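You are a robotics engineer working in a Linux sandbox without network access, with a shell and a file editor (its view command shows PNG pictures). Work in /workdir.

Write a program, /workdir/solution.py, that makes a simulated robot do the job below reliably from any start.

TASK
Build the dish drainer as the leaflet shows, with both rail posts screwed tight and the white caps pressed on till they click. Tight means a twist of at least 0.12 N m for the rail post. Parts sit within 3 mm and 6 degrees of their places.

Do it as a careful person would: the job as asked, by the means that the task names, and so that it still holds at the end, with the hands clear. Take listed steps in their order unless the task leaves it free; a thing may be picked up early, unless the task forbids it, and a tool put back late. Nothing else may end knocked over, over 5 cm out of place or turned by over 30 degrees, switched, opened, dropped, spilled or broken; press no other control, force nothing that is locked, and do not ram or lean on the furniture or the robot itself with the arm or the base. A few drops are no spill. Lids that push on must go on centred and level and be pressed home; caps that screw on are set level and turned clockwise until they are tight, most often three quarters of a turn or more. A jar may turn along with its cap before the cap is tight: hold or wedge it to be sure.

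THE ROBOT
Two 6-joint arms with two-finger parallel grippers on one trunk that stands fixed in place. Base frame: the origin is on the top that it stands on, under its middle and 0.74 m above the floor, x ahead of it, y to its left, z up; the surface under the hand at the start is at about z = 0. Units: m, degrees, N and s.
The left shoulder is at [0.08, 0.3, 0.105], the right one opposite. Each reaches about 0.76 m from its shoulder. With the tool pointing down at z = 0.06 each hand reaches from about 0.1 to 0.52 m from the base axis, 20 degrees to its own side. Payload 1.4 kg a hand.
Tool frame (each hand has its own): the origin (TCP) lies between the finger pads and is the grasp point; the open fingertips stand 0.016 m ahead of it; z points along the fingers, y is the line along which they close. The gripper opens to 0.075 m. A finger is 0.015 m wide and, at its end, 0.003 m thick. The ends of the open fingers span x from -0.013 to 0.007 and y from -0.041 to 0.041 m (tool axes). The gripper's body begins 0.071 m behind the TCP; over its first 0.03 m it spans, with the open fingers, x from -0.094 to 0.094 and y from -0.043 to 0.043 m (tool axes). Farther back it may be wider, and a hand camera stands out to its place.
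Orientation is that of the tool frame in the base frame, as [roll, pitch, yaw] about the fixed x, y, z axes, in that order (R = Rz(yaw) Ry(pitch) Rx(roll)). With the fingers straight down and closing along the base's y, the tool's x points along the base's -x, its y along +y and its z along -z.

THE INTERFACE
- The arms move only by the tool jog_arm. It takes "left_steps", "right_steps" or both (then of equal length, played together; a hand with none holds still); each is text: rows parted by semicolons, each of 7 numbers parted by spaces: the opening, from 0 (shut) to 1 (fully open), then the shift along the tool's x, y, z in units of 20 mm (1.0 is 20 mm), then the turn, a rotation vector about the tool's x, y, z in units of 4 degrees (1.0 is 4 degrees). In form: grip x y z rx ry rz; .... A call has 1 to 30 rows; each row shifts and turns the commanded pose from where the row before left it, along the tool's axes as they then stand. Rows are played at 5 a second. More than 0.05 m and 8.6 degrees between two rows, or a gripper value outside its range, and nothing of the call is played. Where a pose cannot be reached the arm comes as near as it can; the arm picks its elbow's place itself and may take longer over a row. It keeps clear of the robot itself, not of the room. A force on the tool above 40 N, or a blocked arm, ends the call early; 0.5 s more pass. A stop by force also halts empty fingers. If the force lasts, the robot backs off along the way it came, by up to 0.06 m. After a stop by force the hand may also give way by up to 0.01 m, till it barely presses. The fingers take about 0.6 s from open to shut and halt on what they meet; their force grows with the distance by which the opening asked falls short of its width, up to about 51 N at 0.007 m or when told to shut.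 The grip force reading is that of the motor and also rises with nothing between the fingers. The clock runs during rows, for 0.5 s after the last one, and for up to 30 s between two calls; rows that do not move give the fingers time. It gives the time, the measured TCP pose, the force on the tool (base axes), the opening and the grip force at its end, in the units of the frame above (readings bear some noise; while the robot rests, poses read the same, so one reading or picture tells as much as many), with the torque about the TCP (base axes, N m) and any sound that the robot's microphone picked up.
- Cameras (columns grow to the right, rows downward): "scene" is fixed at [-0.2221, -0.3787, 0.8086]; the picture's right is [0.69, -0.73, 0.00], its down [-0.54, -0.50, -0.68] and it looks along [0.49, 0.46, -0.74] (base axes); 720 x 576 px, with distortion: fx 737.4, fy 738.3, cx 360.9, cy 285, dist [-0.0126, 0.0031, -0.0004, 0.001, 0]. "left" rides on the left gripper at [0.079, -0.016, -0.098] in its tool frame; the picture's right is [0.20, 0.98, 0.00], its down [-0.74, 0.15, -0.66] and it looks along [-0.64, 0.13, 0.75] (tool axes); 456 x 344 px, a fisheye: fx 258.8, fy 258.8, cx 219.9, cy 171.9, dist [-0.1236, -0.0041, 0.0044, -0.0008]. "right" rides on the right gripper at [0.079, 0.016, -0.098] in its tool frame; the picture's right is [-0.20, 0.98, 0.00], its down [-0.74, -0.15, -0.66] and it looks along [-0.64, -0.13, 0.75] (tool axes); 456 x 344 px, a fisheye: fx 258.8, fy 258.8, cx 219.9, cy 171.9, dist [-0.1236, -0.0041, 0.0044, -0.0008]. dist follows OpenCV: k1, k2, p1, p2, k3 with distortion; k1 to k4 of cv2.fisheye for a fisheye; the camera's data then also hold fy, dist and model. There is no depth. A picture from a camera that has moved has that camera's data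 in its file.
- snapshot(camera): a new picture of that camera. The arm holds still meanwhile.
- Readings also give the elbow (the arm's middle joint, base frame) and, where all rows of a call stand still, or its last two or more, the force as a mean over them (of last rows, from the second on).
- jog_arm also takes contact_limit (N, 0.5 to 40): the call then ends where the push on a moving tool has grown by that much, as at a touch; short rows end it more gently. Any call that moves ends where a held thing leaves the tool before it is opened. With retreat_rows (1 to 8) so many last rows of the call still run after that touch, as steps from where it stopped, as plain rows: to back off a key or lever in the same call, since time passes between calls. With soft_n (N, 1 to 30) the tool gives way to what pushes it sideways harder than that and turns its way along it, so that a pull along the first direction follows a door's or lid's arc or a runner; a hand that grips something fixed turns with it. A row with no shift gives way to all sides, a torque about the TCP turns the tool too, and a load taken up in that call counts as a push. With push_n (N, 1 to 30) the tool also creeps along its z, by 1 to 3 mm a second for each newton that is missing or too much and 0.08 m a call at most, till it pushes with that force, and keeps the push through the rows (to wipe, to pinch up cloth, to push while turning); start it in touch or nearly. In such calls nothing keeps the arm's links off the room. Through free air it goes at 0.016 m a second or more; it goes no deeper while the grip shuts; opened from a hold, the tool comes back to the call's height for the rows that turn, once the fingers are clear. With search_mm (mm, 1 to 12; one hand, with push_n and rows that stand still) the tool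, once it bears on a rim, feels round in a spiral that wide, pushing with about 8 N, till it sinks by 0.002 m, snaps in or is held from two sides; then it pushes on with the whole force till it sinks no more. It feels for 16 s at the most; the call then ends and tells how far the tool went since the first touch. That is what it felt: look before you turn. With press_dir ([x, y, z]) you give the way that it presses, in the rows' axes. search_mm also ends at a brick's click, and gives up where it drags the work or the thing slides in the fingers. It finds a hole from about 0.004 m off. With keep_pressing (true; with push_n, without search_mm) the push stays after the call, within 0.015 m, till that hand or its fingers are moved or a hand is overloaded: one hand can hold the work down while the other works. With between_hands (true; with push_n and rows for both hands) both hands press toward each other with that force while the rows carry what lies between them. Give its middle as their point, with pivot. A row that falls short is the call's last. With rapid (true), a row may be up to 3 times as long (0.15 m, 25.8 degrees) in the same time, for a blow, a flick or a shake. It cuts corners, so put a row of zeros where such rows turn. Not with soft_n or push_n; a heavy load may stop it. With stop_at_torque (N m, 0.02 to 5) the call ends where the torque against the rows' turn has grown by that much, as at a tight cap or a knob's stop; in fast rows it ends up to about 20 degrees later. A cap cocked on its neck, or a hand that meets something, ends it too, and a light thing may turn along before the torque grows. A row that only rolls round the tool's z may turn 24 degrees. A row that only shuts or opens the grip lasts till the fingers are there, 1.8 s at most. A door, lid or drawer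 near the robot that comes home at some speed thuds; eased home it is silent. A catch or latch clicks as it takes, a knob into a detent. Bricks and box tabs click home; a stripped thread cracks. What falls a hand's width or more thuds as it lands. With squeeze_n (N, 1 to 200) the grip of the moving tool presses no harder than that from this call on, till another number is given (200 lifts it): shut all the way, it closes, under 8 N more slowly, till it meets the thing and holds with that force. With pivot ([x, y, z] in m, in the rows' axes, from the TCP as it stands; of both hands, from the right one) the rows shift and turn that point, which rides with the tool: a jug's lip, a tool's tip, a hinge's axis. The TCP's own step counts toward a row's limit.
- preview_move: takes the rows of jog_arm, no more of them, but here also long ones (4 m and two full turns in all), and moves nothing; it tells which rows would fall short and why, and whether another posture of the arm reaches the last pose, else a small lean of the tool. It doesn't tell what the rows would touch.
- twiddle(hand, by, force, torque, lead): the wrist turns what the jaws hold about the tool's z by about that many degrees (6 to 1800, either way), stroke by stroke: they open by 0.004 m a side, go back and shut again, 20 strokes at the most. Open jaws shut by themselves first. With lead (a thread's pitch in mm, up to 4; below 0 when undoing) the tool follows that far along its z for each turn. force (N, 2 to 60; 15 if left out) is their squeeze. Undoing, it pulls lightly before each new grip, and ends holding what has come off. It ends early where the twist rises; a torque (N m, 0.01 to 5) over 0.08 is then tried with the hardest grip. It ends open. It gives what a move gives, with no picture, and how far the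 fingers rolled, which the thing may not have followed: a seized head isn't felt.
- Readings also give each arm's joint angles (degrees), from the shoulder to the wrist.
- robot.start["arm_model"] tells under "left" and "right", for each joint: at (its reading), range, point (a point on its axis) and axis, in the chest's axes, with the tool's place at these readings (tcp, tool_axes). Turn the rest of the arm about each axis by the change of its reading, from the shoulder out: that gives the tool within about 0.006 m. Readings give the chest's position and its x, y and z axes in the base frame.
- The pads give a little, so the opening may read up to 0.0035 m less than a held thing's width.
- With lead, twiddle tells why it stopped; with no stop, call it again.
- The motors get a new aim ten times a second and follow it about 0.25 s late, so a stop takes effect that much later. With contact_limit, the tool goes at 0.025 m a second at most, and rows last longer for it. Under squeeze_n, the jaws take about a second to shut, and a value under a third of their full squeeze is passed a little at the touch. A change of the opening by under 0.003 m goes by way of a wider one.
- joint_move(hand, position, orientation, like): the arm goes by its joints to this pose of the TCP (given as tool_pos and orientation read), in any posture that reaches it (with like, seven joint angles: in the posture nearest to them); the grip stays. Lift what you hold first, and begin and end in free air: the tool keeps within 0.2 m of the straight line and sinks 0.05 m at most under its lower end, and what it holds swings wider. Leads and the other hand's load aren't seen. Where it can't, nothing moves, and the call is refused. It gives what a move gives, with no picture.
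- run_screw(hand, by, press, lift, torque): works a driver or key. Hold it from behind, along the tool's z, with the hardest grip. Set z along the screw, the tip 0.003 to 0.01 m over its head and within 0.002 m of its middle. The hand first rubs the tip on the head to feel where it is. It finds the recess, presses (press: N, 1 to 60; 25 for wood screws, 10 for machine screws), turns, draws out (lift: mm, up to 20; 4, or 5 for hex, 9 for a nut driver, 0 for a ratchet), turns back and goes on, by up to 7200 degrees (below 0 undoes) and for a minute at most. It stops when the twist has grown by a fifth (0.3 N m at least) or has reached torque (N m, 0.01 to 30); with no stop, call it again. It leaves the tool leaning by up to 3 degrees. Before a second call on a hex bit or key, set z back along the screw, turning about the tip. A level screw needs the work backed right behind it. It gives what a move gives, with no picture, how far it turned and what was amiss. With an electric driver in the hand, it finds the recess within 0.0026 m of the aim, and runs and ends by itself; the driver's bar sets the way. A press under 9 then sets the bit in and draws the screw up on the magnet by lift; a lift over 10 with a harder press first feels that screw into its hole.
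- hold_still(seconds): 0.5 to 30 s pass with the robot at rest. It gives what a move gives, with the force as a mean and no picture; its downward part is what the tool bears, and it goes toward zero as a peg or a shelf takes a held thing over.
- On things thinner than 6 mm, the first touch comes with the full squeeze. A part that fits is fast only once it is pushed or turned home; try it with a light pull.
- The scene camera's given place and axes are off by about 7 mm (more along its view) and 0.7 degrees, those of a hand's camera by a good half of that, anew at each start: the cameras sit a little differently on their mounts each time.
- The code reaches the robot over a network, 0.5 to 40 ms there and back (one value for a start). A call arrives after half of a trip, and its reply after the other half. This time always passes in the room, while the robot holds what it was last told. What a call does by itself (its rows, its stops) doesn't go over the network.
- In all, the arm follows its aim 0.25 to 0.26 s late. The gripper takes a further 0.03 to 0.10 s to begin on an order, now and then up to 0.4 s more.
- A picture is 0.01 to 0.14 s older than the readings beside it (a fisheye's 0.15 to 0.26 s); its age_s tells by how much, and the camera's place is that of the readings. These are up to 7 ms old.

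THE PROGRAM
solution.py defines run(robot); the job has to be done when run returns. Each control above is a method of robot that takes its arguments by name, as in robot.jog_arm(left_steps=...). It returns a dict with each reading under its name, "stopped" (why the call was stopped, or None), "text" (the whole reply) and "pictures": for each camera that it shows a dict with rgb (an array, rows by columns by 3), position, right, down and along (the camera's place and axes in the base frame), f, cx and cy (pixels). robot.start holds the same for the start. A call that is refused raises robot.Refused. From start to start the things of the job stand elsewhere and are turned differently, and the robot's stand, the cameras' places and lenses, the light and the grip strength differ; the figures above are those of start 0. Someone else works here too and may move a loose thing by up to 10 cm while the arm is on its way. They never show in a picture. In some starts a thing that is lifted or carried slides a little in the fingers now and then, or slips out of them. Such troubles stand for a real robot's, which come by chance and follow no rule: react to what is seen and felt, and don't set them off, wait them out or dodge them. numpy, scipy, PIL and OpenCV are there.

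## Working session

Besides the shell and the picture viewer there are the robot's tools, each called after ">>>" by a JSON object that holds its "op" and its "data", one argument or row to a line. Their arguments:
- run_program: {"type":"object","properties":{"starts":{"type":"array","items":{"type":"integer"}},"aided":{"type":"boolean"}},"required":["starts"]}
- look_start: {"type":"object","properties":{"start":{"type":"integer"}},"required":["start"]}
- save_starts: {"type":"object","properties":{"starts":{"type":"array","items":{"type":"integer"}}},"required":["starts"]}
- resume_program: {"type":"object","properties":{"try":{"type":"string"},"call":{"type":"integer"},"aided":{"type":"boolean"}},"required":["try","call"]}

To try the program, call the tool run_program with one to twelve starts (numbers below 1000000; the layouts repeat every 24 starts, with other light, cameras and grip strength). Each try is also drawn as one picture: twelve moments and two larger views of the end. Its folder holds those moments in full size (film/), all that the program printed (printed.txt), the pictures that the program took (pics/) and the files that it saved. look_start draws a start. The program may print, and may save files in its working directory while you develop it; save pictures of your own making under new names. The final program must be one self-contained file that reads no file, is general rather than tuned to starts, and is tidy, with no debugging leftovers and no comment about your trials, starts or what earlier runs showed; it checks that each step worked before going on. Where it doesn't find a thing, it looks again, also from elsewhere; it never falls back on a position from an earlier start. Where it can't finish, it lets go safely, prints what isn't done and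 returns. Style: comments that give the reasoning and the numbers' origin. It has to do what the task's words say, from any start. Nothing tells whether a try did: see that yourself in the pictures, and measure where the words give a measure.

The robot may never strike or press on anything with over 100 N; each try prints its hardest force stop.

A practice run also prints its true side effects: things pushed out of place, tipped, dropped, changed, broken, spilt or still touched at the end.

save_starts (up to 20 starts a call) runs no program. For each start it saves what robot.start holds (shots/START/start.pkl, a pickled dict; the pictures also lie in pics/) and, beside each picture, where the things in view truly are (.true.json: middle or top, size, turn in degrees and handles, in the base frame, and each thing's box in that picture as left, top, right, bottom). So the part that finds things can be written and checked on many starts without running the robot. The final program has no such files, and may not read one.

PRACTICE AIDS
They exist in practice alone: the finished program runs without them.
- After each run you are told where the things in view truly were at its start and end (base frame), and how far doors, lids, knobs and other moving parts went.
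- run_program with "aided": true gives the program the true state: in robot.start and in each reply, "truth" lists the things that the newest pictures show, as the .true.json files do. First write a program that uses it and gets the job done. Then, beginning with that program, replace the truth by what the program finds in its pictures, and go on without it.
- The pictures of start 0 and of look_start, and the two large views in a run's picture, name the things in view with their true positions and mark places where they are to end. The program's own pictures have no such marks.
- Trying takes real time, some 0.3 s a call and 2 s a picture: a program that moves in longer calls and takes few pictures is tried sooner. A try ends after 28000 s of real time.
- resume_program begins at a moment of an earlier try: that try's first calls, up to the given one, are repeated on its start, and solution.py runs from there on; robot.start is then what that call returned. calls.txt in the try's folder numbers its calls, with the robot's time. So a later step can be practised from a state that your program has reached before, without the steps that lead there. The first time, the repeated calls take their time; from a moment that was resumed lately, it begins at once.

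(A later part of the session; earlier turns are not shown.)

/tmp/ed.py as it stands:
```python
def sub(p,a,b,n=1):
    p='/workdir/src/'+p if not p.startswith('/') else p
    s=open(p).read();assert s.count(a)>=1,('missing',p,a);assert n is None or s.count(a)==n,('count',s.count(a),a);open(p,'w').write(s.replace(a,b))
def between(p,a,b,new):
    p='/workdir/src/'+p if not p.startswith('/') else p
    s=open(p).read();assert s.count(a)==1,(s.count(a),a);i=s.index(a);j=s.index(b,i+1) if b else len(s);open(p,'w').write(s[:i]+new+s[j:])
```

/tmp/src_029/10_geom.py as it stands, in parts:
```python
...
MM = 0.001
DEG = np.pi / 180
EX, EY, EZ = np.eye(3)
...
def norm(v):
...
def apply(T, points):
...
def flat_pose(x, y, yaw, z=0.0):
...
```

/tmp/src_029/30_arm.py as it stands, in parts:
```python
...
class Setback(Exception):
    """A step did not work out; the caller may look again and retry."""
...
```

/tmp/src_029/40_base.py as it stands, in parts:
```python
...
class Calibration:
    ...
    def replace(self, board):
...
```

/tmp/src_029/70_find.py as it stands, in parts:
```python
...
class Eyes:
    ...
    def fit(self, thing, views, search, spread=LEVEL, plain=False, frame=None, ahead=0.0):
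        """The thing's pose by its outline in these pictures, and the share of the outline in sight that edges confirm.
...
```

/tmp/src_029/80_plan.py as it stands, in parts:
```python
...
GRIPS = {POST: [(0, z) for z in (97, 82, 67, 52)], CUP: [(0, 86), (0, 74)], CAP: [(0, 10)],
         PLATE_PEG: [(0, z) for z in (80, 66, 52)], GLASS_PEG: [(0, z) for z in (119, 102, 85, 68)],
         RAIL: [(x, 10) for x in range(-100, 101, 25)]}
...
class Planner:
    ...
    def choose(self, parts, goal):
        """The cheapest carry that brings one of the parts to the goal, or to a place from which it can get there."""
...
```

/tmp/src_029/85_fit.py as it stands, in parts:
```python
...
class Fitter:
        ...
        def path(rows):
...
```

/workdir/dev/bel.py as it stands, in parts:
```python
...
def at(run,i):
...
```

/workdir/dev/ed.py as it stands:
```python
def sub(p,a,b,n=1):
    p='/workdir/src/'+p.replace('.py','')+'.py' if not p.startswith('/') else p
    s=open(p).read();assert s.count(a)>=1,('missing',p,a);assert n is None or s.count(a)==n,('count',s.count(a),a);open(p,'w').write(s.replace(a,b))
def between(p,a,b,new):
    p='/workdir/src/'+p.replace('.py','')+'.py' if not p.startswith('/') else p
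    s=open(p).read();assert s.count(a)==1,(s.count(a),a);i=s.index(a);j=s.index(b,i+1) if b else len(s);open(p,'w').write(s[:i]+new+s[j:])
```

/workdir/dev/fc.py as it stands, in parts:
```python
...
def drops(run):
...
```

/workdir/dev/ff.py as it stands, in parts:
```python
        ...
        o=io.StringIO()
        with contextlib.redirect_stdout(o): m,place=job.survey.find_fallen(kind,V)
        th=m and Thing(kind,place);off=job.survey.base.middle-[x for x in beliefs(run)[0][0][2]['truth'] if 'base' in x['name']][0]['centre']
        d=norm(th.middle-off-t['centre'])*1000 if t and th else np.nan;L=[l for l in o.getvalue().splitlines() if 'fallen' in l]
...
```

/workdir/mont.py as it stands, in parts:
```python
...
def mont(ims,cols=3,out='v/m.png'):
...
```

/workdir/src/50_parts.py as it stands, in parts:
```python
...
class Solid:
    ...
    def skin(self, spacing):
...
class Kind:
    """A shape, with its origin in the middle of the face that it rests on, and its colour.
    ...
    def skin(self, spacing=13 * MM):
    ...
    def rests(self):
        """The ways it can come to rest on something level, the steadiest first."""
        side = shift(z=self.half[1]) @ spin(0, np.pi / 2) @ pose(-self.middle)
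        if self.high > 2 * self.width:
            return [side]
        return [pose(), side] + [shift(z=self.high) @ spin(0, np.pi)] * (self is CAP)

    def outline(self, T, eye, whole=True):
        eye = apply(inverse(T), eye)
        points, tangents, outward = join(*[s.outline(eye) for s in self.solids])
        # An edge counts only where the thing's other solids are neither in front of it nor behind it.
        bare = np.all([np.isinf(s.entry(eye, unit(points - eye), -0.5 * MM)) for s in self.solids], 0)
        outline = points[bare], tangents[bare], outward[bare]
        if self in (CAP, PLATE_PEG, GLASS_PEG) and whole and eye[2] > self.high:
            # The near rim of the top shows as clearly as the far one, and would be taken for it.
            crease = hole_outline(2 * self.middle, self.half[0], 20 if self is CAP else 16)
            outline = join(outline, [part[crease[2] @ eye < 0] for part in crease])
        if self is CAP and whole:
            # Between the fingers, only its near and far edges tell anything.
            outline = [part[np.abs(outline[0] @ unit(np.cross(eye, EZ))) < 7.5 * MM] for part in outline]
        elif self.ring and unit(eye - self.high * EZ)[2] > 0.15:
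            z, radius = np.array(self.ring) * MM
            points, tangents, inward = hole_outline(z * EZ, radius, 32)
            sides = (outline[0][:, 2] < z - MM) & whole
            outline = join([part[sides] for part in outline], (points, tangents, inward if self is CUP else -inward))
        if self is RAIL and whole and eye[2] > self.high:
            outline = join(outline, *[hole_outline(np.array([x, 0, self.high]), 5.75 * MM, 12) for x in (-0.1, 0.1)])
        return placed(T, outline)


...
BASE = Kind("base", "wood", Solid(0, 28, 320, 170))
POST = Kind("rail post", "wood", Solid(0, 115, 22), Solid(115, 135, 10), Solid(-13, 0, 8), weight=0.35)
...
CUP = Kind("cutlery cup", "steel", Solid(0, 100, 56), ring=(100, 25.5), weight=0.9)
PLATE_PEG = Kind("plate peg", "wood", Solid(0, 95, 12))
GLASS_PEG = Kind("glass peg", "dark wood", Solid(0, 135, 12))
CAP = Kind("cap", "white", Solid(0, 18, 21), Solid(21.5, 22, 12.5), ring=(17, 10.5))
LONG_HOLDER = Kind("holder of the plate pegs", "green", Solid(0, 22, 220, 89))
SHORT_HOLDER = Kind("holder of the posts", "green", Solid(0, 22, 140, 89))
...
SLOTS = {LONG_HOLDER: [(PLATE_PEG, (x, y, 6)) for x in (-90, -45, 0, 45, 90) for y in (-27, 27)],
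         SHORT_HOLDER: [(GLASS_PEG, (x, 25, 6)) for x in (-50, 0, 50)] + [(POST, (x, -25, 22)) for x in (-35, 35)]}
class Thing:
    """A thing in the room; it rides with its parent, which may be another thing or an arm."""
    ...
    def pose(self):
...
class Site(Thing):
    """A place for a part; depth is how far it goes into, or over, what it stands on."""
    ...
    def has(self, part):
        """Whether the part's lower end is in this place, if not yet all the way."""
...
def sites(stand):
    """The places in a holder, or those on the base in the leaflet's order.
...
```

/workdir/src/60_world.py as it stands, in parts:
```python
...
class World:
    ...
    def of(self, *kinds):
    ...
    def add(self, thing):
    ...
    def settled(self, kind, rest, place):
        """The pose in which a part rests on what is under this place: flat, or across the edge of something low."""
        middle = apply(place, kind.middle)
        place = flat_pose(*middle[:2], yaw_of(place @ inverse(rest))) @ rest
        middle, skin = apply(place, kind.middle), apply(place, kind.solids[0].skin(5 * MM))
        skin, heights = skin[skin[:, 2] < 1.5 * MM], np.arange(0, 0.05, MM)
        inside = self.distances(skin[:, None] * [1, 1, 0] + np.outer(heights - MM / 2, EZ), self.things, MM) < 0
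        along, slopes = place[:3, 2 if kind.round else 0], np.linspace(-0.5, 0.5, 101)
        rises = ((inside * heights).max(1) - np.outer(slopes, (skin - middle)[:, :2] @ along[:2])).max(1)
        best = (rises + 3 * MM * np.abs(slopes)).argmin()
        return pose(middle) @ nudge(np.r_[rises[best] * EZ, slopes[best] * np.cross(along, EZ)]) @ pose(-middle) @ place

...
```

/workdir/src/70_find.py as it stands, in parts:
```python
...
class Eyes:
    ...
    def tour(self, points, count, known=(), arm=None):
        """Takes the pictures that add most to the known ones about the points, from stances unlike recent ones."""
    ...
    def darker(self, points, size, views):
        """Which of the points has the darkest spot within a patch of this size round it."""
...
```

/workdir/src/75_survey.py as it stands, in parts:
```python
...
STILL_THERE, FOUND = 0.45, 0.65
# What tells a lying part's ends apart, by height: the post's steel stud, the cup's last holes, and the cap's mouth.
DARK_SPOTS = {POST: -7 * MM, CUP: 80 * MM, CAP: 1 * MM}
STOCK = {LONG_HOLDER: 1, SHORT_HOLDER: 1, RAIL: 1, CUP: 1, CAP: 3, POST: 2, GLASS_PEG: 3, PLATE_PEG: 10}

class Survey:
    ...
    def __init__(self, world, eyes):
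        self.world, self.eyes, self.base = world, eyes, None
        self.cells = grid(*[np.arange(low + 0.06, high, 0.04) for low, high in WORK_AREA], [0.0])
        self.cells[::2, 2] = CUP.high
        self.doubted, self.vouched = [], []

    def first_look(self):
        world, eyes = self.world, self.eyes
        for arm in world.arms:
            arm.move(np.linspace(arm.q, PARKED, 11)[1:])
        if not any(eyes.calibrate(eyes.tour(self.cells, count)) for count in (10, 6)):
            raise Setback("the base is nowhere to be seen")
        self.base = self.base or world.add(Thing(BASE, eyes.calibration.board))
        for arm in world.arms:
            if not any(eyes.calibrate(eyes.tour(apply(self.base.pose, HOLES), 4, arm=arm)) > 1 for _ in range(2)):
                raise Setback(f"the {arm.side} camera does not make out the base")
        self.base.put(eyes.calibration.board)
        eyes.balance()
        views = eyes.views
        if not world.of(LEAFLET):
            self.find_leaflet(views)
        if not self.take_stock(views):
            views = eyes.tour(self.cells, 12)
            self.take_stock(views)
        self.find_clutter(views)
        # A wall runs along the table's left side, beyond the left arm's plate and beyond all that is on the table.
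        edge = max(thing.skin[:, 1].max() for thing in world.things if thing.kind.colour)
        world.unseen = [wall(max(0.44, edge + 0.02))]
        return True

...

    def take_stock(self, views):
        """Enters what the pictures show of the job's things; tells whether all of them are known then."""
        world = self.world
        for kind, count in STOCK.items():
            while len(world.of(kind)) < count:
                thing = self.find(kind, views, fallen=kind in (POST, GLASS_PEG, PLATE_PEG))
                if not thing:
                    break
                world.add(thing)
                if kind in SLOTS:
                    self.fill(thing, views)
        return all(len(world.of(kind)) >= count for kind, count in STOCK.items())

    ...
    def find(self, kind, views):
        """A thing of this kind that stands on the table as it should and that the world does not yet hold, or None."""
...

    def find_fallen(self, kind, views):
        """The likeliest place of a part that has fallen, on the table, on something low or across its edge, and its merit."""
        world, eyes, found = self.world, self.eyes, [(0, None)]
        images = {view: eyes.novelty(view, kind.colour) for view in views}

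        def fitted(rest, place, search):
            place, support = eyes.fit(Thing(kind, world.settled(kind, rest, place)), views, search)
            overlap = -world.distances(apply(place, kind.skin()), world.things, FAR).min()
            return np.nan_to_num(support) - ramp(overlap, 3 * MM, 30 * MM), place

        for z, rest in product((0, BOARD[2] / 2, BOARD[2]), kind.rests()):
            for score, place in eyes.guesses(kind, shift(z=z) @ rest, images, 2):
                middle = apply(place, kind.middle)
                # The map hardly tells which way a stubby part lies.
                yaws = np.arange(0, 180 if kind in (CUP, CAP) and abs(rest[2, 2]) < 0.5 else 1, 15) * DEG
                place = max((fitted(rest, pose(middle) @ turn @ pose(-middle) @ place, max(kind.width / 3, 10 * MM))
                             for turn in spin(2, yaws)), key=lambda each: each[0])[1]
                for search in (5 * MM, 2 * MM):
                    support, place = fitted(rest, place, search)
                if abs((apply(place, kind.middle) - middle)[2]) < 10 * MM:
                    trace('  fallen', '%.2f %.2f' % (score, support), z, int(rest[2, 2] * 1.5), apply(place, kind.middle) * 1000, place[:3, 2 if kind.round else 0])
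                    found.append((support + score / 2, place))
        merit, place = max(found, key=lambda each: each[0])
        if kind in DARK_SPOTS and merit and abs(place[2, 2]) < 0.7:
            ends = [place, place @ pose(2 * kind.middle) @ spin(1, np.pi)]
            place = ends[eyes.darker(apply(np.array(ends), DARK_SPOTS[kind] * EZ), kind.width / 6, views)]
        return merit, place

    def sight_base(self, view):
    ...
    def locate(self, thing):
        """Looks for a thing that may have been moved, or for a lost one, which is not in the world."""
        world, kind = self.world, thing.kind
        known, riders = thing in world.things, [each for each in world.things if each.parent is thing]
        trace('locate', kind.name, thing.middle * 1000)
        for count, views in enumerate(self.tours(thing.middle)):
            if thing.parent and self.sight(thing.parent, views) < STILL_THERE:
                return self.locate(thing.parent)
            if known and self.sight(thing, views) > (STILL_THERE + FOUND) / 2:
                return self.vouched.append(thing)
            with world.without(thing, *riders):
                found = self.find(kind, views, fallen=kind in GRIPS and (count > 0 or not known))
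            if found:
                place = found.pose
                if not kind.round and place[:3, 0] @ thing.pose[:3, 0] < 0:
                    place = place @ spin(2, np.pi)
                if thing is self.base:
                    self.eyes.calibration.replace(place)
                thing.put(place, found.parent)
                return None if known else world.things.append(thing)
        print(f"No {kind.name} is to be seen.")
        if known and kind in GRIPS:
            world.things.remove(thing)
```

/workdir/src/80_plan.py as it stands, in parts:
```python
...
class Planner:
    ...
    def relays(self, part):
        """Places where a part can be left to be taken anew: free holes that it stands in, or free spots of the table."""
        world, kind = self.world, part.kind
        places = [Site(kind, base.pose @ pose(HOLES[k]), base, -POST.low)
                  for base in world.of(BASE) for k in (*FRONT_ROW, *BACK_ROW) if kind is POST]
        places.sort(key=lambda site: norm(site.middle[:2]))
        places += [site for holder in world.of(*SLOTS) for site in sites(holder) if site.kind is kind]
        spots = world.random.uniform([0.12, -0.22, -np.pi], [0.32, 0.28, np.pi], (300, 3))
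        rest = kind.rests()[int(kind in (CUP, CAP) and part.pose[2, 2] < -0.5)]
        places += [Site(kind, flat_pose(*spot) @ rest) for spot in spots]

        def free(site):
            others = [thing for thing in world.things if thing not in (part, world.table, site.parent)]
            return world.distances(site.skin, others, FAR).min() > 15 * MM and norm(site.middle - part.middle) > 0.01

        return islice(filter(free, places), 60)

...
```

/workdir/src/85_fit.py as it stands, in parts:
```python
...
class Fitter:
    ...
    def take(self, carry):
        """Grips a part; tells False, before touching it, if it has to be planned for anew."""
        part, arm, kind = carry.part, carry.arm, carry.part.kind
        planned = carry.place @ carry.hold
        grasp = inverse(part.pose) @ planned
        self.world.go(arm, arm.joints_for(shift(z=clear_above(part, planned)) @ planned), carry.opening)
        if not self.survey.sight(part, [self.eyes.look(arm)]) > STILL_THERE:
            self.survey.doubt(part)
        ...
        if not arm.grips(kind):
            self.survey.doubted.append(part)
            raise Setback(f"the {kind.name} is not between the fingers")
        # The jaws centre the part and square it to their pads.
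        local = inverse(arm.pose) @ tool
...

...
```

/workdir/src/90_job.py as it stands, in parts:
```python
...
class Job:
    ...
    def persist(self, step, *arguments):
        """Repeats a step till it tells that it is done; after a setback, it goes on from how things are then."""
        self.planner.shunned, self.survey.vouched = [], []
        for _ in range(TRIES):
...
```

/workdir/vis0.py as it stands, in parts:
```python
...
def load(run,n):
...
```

View /workdir/v/m.png

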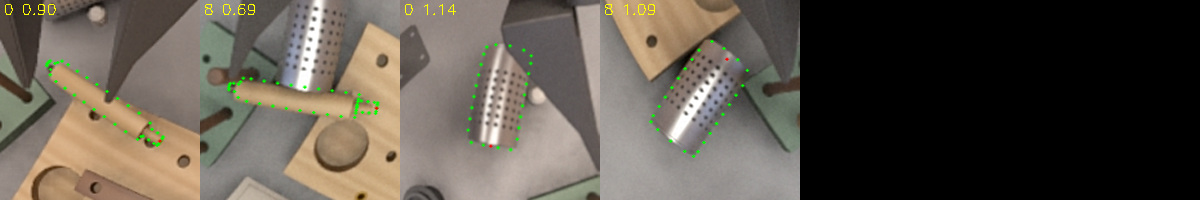

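```bash
cd /workdir && sed -i 's/apply(place, kind.solids\[0\].skin(5 \* MM))/apply(place, kind.skin(5 * MM))/' src/60_world.py; (OMP_NUM_THREADS=1 python3 dev/ff.py all 0 1 2 3 4 6 > /tmp/o1 & OMP_NUM_THREADS=1 python3 dev/ff.py all 8 9 11 13 17 22 > /tmp/o2; wait) 2>&1 | tail -5; cat /tmp/o1 /tmp/o2 | grep -v fallen | sort -k2,2 -s | grep second | sed 's/second/\//; s/darker//; s/ t [0-9]*//; s/cutlery //; s/cloth //; s/ peg//; s/ d nan None//' | paste - - - ; python3 - <<'EOF'
exec(open('dev/off.py').read())
mont([cv2.imread(f) for k in('railpost','cutlerycup','cap') for f in sorted(glob.glob(f'/tmp/ff/{k}_*_0.png'))],6)
EOF
```

```text
0 cap m 1.19 / 0.62 0	1 cap m 0.71 / 0.39 90    [ 0.02 -0.05]	3 cap m 0.99 / 0.10 0
4 cap m 0.95 / 0.79 d 5 69 0	6 cap m 1.11 / 0.76 0	8 cap m 0.95 / 0.79 0
9 cap m 1.13 / 0.66 0	11 cap m 0.79 / 0.76 90    [-0.08  0.09]	13 cap m 1.16 / 0.55 0
17 cap m 1.15 / 0.09 0	22 cap m 0.59 / 0.55 0	0 rail m 1.14 / 0.60 d 1 0 0
1 rail m 1.20 / 0.65 d 3 92 89	2 rail m 1.13 / 0.58 d 1 0 0	3 rail m 1.08 / 0.36 d 1 0 0
4 rail m 0.25 / 0.00 d 108 0 2	6 rail m 0.97 / 0.00 d 2 11 8	8 rail m 1.24 / 0.68 d 1 11 5
9 rail m 1.35 / 0.00 d 1 0 0	11 rail m 1.35 / 0.70 d 5 0 0	13 rail m 1.28 / 0.55 d 4 0 1
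17 rail m 1.30 / 0.69 d 4 90 89	22 rail m 1.21 / 0.58 d 3 0 0	0 cup m 1.14 / 0.73 d 6 90 90    [-0.56 -0.3 ]
1 cup m 1.13 / 0.48 d 1 90 90    [-0.6  -0.14]	2 cup m 0.97 / 0.78 d 2 90 89    [-1.35 -2.57]	3 cup m 0.93 / 0.85 d 1 0 0
4 cup m 0.79 / 0.70 d 198 39 90    [-0.08  0.08]	6 cup m 1.06 / 0.71 d 1 90 89    [-0.51 -1.2 ]	8 cup m 1.09 / 0.73 d 2 90 90    [-0.8  0.4]
9 cup m 0.81 / 0.57 d 31 90 90    [-0.69 -1.58]	11 cup m 1.03 / 0.73 d 4 0 0	13 cup m 0.80 / 0.59 d 453 67 89    [-0.02 -0.  ]
17 cup m 1.15 / 0.81 d 3 90 89    [-0.69 -0.65]	22 cup m 0.93 / 0.74 d 5 90 90    [-0.8  -2.56]	0 glass m 1.09 / 0.77 d 1 90 89
1 glass m 1.08 / 0.45 d 2 90 89	2 glass m 1.25 / 0.61 d 1 90 90	3 glass m 1.11 / 0.80 d 1 90 89
4 glass m 0.77 / 0.75 d 167 90 89	6 glass m 1.18 / 0.76 d 1 90 90	8 glass m 1.01 / 0.48 d 1 90 89
9 glass m 1.20 / 0.33 d 1 90 89	11 glass m 1.14 / 0.62 d 2 90 90	13 glass m 1.07 / 0.00 d 2 90 90
17 glass m 1.25 / 0.87 d 2 90 90	22 glass m 1.17 / 0.54 d 3 90 89	0 plate m 1.16 / 0.72 d 4 90 90
1 plate m 0.94 / 0.89 d 199 90 90	2 plate m 0.84 / 0.71 d 14 90 79	3 plate m 1.04 / 0.41 d 1 90 90
4 plate m 0.80 / 0.75 d 95 90 89	6 plate m 1.06 / 0.72 d 3 90 89	8 plate m 0.91 / 0.64 d 2 90 90
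9 plate m 0.83 / 0.35 d 10 90 89	11 plate m 1.10 / 0.58 d 3 90 89	17 plate m 1.03 / 0.76 d 2 90 90
22 plate m 0.94 / 0.66 d 4 90 89	0 rail post m 0.90 / 0.29 89    [-2.8  0.8]	1 rail post m 0.81 / 0.30 89    [-0.03 -0.08]
2 rail post m 0.60 / 0.49 90    [ 0.45 -0.81]	3 rail post m 0.91 / 0.68 89    [ 0.7  -0.04]	4 rail post m 0.85 / 0.81 89    [-0.72  0.99]
6 rail post m 0.69 / 0.36 84    [-1.65  0.81]	8 rail post m 0.69 / 0.35 86    [ 0.67 -0.32]	9 rail post m 0.86 / 0.40 102    [-0.13 -2.5 ]
11 rail post m 0.90 / 0.68 90    [-0.19  0.81]	13 rail post m 0.49 / 0.03 70    [ 0.2  -0.19]	17 rail post m 0.89 / 0.42 102    [ 0.08 -2.17]
22 rail post m 0.93 / 0.46 104    [ 0.04 -1.95]		
```

View /workdir/v/m.png

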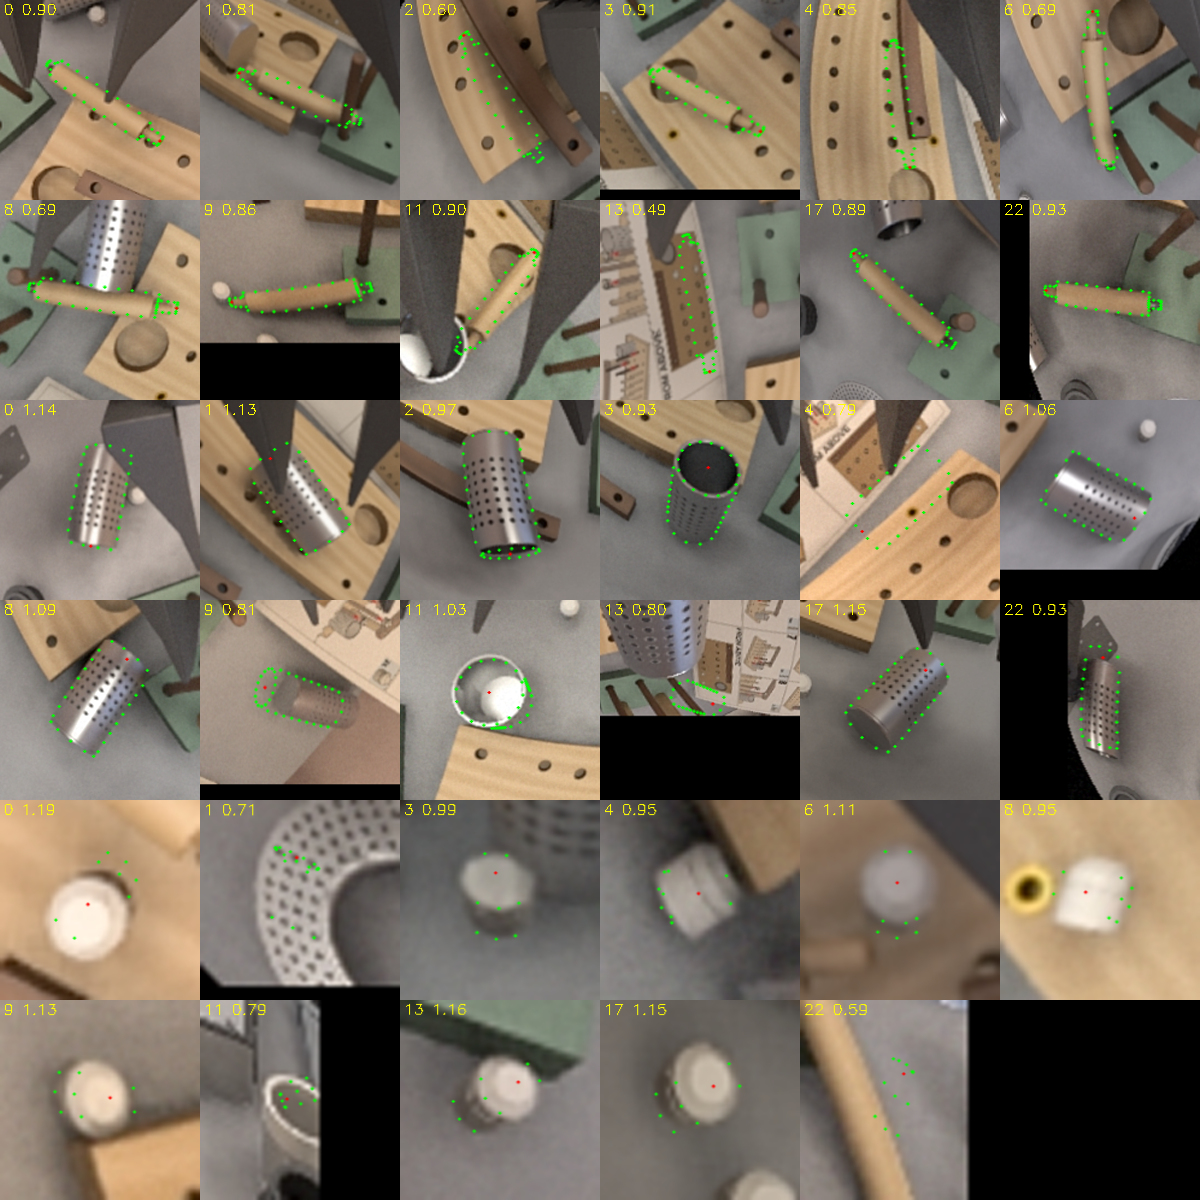

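```bash
cd /workdir && cat > /tmp/e.py <<'EOF'
exec(open('/workdir/dev/ed.py').read())
sub('50_parts','''        outline = points[bare], tangents[bare], outward[bare]
''','''        bare &= whole | (points[:, 2] > -MM)        # the post's stud does not have its colour
        outline = points[bare], tangents[bare], outward[bare]
''')
sub('75_survey','''# What tells a lying part's ends apart, by height: the post's steel stud, the cup's last holes, and the cap's mouth.
DARK_SPOTS = {POST: -7 * MM, CUP: 80 * MM, CAP: 1 * MM}
''','''# The merit with which a fallen part is believed at once, and when all of the table has been looked at.
SURE, LIKELY = 0.9, 0.65
# What tells a lying part's ends apart (mm along and above its axis): the post's stud, the cup's last holes, the cap's mouth.
DARK_SPOTS = {POST: (-7, 0), CUP: (78, 28), CAP: (1, 0)}
''')
sub('75_survey','''            place = ends[eyes.darker(apply(np.array(ends), DARK_SPOTS[kind] * EZ), kind.width / 6, views)]
        return merit, place
''','''            along, above = np.outer(DARK_SPOTS[kind], MM * EZ)
            place = ends[eyes.darker(apply(np.array(ends), along) + above, kind.width / 6, views)]
        found = [(needed, None), (merit, merit and Thing(kind, place))]
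        for site in [site for stand in world.of(BASE, *SLOTS) for site in sites(stand) if site.kind is kind]:
            if not any(site.has(part) for part in world.of(kind)):
                found.append((np.nan_to_num(eyes.fit(site, views, 2 * MM)[1]) + 0.15, Thing(kind, site.pose, site.parent)))
                trace('  in hole', kind.name, found[-1][0], site.middle * 1000)
        return max(found, key=lambda each: each[0])[1]
''')
sub('75_survey','''    def find_fallen(self, kind, views):
        """The likeliest place of a part that has fallen, on the table, on something low or across its edge, and its merit."""''','''    def find_fallen(self, kind, views, needed):
        """A part that has fallen on the table, on something low, across its edge or into a hole; or None.

        A place's merit is the share of the outline that shows there, plus half of how well it stands out on the map.
        """''')
sub('75_survey','''found.append((support + score / 2, place))''','''misses = sum(norm(spot - middle) < 25 * MM for spot in self.missed)
                    found.append((support + score / 2 - 0.12 * misses, place))''')
sub('75_survey','''self.doubted, self.vouched = [], []''','''# What has to be looked for, what has just been found, and where the jaws have shut on nothing.
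        self.doubted, self.vouched, self.missed = [], [], []''')
sub('75_survey','''        if not self.take_stock(views):
            views = eyes.tour(self.cells, 12)
            self.take_stock(views)''','''        if not self.take_stock(views, SURE):
            views = views + eyes.tour(self.cells, 12)
            self.take_stock(views, LIKELY)''')
sub('75_survey','def take_stock(self, views):','def take_stock(self, views, needed):')
sub('75_survey','thing = self.find(kind, views, fallen=kind in (POST, GLASS_PEG, PLATE_PEG))','thing = self.find_fallen(kind, views, needed) if kind in RODS else self.find(kind, views)')
sub('75_survey','''                found = self.find(kind, views, fallen=kind in GRIPS and (count > 0 or not known))
            if found:
                place = found.pose
                if not kind.round and place[:3, 0] @ thing.pose[:3, 0] < 0:''','''                upright = known and kind not in RODS and not count and thing.skin[:, 2].max() < kind.high + 3 * MM
                found = (self.find(kind, views) if upright or kind not in GRIPS
                         else self.find_fallen(kind, views, SURE if count < 2 else LIKELY))
            if found:
                place = found.pose
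                self.vouched.append(thing)
                if kind not in GRIPS and place[:3, 0] @ thing.pose[:3, 0] < 0:''')
sub('50_parts','''LONG_HOLDER = Kind(''','''RODS = POST, PLATE_PEG, GLASS_PEG
LONG_HOLDER = Kind(''')
sub('50_parts','if self.high > 2 * self.width:','if self in RODS:')
sub('85_fit','''            self.survey.doubted.append(part)
            raise Setback(f"the {kind.name} is not between''','''            self.survey.doubted.append(part)
            self.survey.missed.append(part.middle)
            raise Setback(f"the {kind.name} is not between''')
sub('90_job','self.planner.shunned, self.survey.vouched = [], []','self.planner.shunned, self.survey.vouched, self.survey.missed = [], [], []')
sub('80_plan','''        rest = kind.rests()[int(kind in (CUP, CAP) and part.pose[2, 2] < -0.5)]
        places += [Site(kind, flat_pose(*spot) @ rest) for spot in spots]
''','''        # A cup or a cap that has fallen over is righted by quarter turns, and may first have to be laid another way round.
        rests = [rest for rest in kind.rests() if -0.5 < rest[2, 2] - part.pose[2, 2] < 1.5 or kind in RODS]
        places += [Site(kind, flat_pose(*spot) @ rests[k % len(rests)]) for k, spot in enumerate(spots)]
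''')
EOF
python3 /tmp/e.py; python3 - <<'EOF'
s=open('/workdir/dev/ff.py').read()
s=s.replace("m,place=job.survey.find_fallen(kind,V)","th=job.survey.find_fallen(kind,V,.3)").replace("th=m and Thing(kind,place);","m=max([float(l.split()[1])/2+float(l.split()[2]) for l in o.getvalue().splitlines() if 'fallen' in l]+[0]);")
open('/workdir/dev/ff.py','w').write(s)
EOF
cat > dev/fp.py <<'EOF'
# plans for the found fallen parts (one fallen part at a time)
exec(open('/workdir/dev/fc.py').read());exec(open('/workdir/dev/pl.py').read().split('\n',1)[1])
trace=print
def fallen_job(s,name):
    run=f'029_start{s}'
    for kind,a,b,p in drops(run):
        if name in kind.name and os.path.exists(f'/tmp/ff/{s}_{a}.pkl'):
            job=at(run,b);w=job.world;th=Thing(kind,pickle.load(open(f'/tmp/ff/{s}_{a}.pkl','rb')));goals=sites(job.survey.base)
            return job,w.add(th),[g for g in goals if g.kind is kind][0]
    return None,None,None
if len(sys.argv)>1:
  for name in sys.argv[1].split(','):
    for s in sys.argv[2:]:
        job,th,g=fallen_job(s,name)
        if not job: continue
        t=time.time();print(s,name,np.round(th.middle*1000),end=' ')
        try: c=job.planner.choose([th],g)
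        except Setback as e: continue
        print(c.arm.side,'pitch %.0f cost %.1f'%(np.arctan2(c.hold[0,2],-c.hold[2,2])/DEG,job.planner.cost),'goal' if c.site is g else 'hole' if c.site.depth else 'table %.0f'%c.site.pose[2,2],'t %.0f'%(time.time()-t))
EOF
(OMP_NUM_THREADS=1 python3 dev/fp.py cup,cloth 0 1 2 3 6 8 9 11 17 22 > /tmp/o1 & OMP_NUM_THREADS=1 python3 dev/fp.py post,plate 0 1 3 6 8 9 11 17 22 > /tmp/o2; wait) 2>&1 | tail -5; cat /tmp/o1 /tmp/o2
```

```text
0 cup [ 189. -154.   28.] right pitch -70 cost 16.7 table 0 t 4
1 cup [331. 168.  56.] left pitch 50 cost 3.5 goal t 0
2 cup [202.  -1.  44.] left pitch -54 cost 6.9 goal t 1
3 cup [243. -13.  50.] right pitch 26 cost 1.2 goal t 0
6 cup [147. -20.  28.] no plan [inf, inf, inf, inf] [0.2, 0.1]
8 cup [287. -28.  28.] left pitch -78 cost 29.6 table 0 t 7
9 cup [ 583. -162.   28.] no plan [inf, inf, inf, inf] [0.2, 0.2]
11 cup [256. -62.  50.] right pitch 26 cost 1.1 goal t 0
17 cup [ 226. -124.   28.] right pitch 82 cost 11.0 table 0 t 2
22 cup [ 141. -274.   28.] no plan [inf, inf, inf, inf] [0.1, 1.1]
0 cloth [380.  96.  36.] left pitch 42 cost 3.4 goal t 0
1 cloth [155. 318.  27.] no plan [inf, inf, inf, inf] [3.6, 4.1]
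2 cloth [343.  39.  36.] left pitch 42 cost 3.5 goal t 0
3 cloth [298. 151.  36.] left pitch 34 cost 4.0 goal t 0
6 cloth [190. 113.  26.] left pitch 34 cost 3.4 goal t 0
8 cloth [214. 393.  20.] left pitch -22 cost 6.2 goal t 1
9 cloth [168.  90.   8.] left pitch -30 cost 4.9 goal t 0
11 cloth [141. 269.   8.] left pitch -22 cost 9.4 goal t 1
17 cloth [363. 392.  12.] no plan [inf, inf, inf, inf] [2.3, 2.7]
22 cloth [267.  50.   8.] left pitch 26 cost 5.0 goal t 0
0 post [309. -48.  39.] left pitch -46 cost 5.9 hole t 1
1 post [320.  33.  39.] left pitch -46 cost 5.8 hole t 1
3 post [403.  32.  39.] left pitch -46 cost 6.0 hole t 1
6 post [288. -72.  39.] left pitch 50 cost 6.6 goal t 1
8 post [346. -12.  37.] left pitch -46 cost 5.7 hole t 1
9 post [ 259. -163.   23.] right pitch -54 cost 8.5 hole t 2
11 post [361. -66.  39.] left pitch 66 cost 14.4 hole t 4
17 post [ 314. -196.   24.] right pitch -54 cost 7.9 hole t 2
22 post [ 268. -238.   26.] left pitch 74 cost 16.5 table 0 t 4
0 plate [185.  29.   6.] right pitch -46 cost 6.0 goal t 1
1 plate [357.  79.  34.] left pitch 58 cost 4.0 goal t 0
3 plate [321. 298.   6.] left pitch -46 cost 12.3 goal t 2
6 plate [392. 280.   6.] left pitch -86 cost 15.6 table 0 t 3
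8 plate [378. 250.  34.] left pitch 50 cost 2.9 goal t 0
9 plate [345. 136.  34.] right pitch 58 cost 3.8 goal t 0
11 plate [415. 301.   6.] left pitch 82 cost 12.3 table 0 t 2
17 plate [230. 154.   6.] right pitch -54 cost 12.1 goal t 2
22 plate [343.  32.  34.] left pitch -46 cost 4.9 goal t 0
```

```bash
cd /workdir && wc -l src/* && cat build.sh
```

```text
Run 026 (starts 0,1,2,4,5,6,7,10,17,22): 7/10 complete (17: rail, 1 and 5: a cap). /tmp/src_026
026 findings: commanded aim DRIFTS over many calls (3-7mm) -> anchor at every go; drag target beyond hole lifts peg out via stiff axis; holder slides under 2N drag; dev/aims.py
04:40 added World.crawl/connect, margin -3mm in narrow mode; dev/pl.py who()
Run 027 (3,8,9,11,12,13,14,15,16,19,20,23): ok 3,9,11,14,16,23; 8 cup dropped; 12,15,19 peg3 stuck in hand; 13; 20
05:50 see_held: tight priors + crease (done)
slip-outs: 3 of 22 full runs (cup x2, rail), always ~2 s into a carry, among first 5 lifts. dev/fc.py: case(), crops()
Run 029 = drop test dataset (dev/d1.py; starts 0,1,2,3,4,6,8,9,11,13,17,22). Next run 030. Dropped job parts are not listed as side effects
    96 src/10_geom.py
   151 src/20_view.py
   311 src/30_arm.py
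   154 src/40_base.py
   197 src/50_parts.py
   220 src/60_world.py
   241 src/70_find.py
   247 src/75_survey.py
   235 src/80_plan.py
   293 src/85_fit.py
   104 src/90_job.py
  2249 total
#!/bin/sh
cd /workdir; if [ -n "$1" ]; then cat src/*.py dev/logwrap.py "$@" > solution.py; else cat src/*.py > solution.py; fi; python3 -m py_compile solution.py
```

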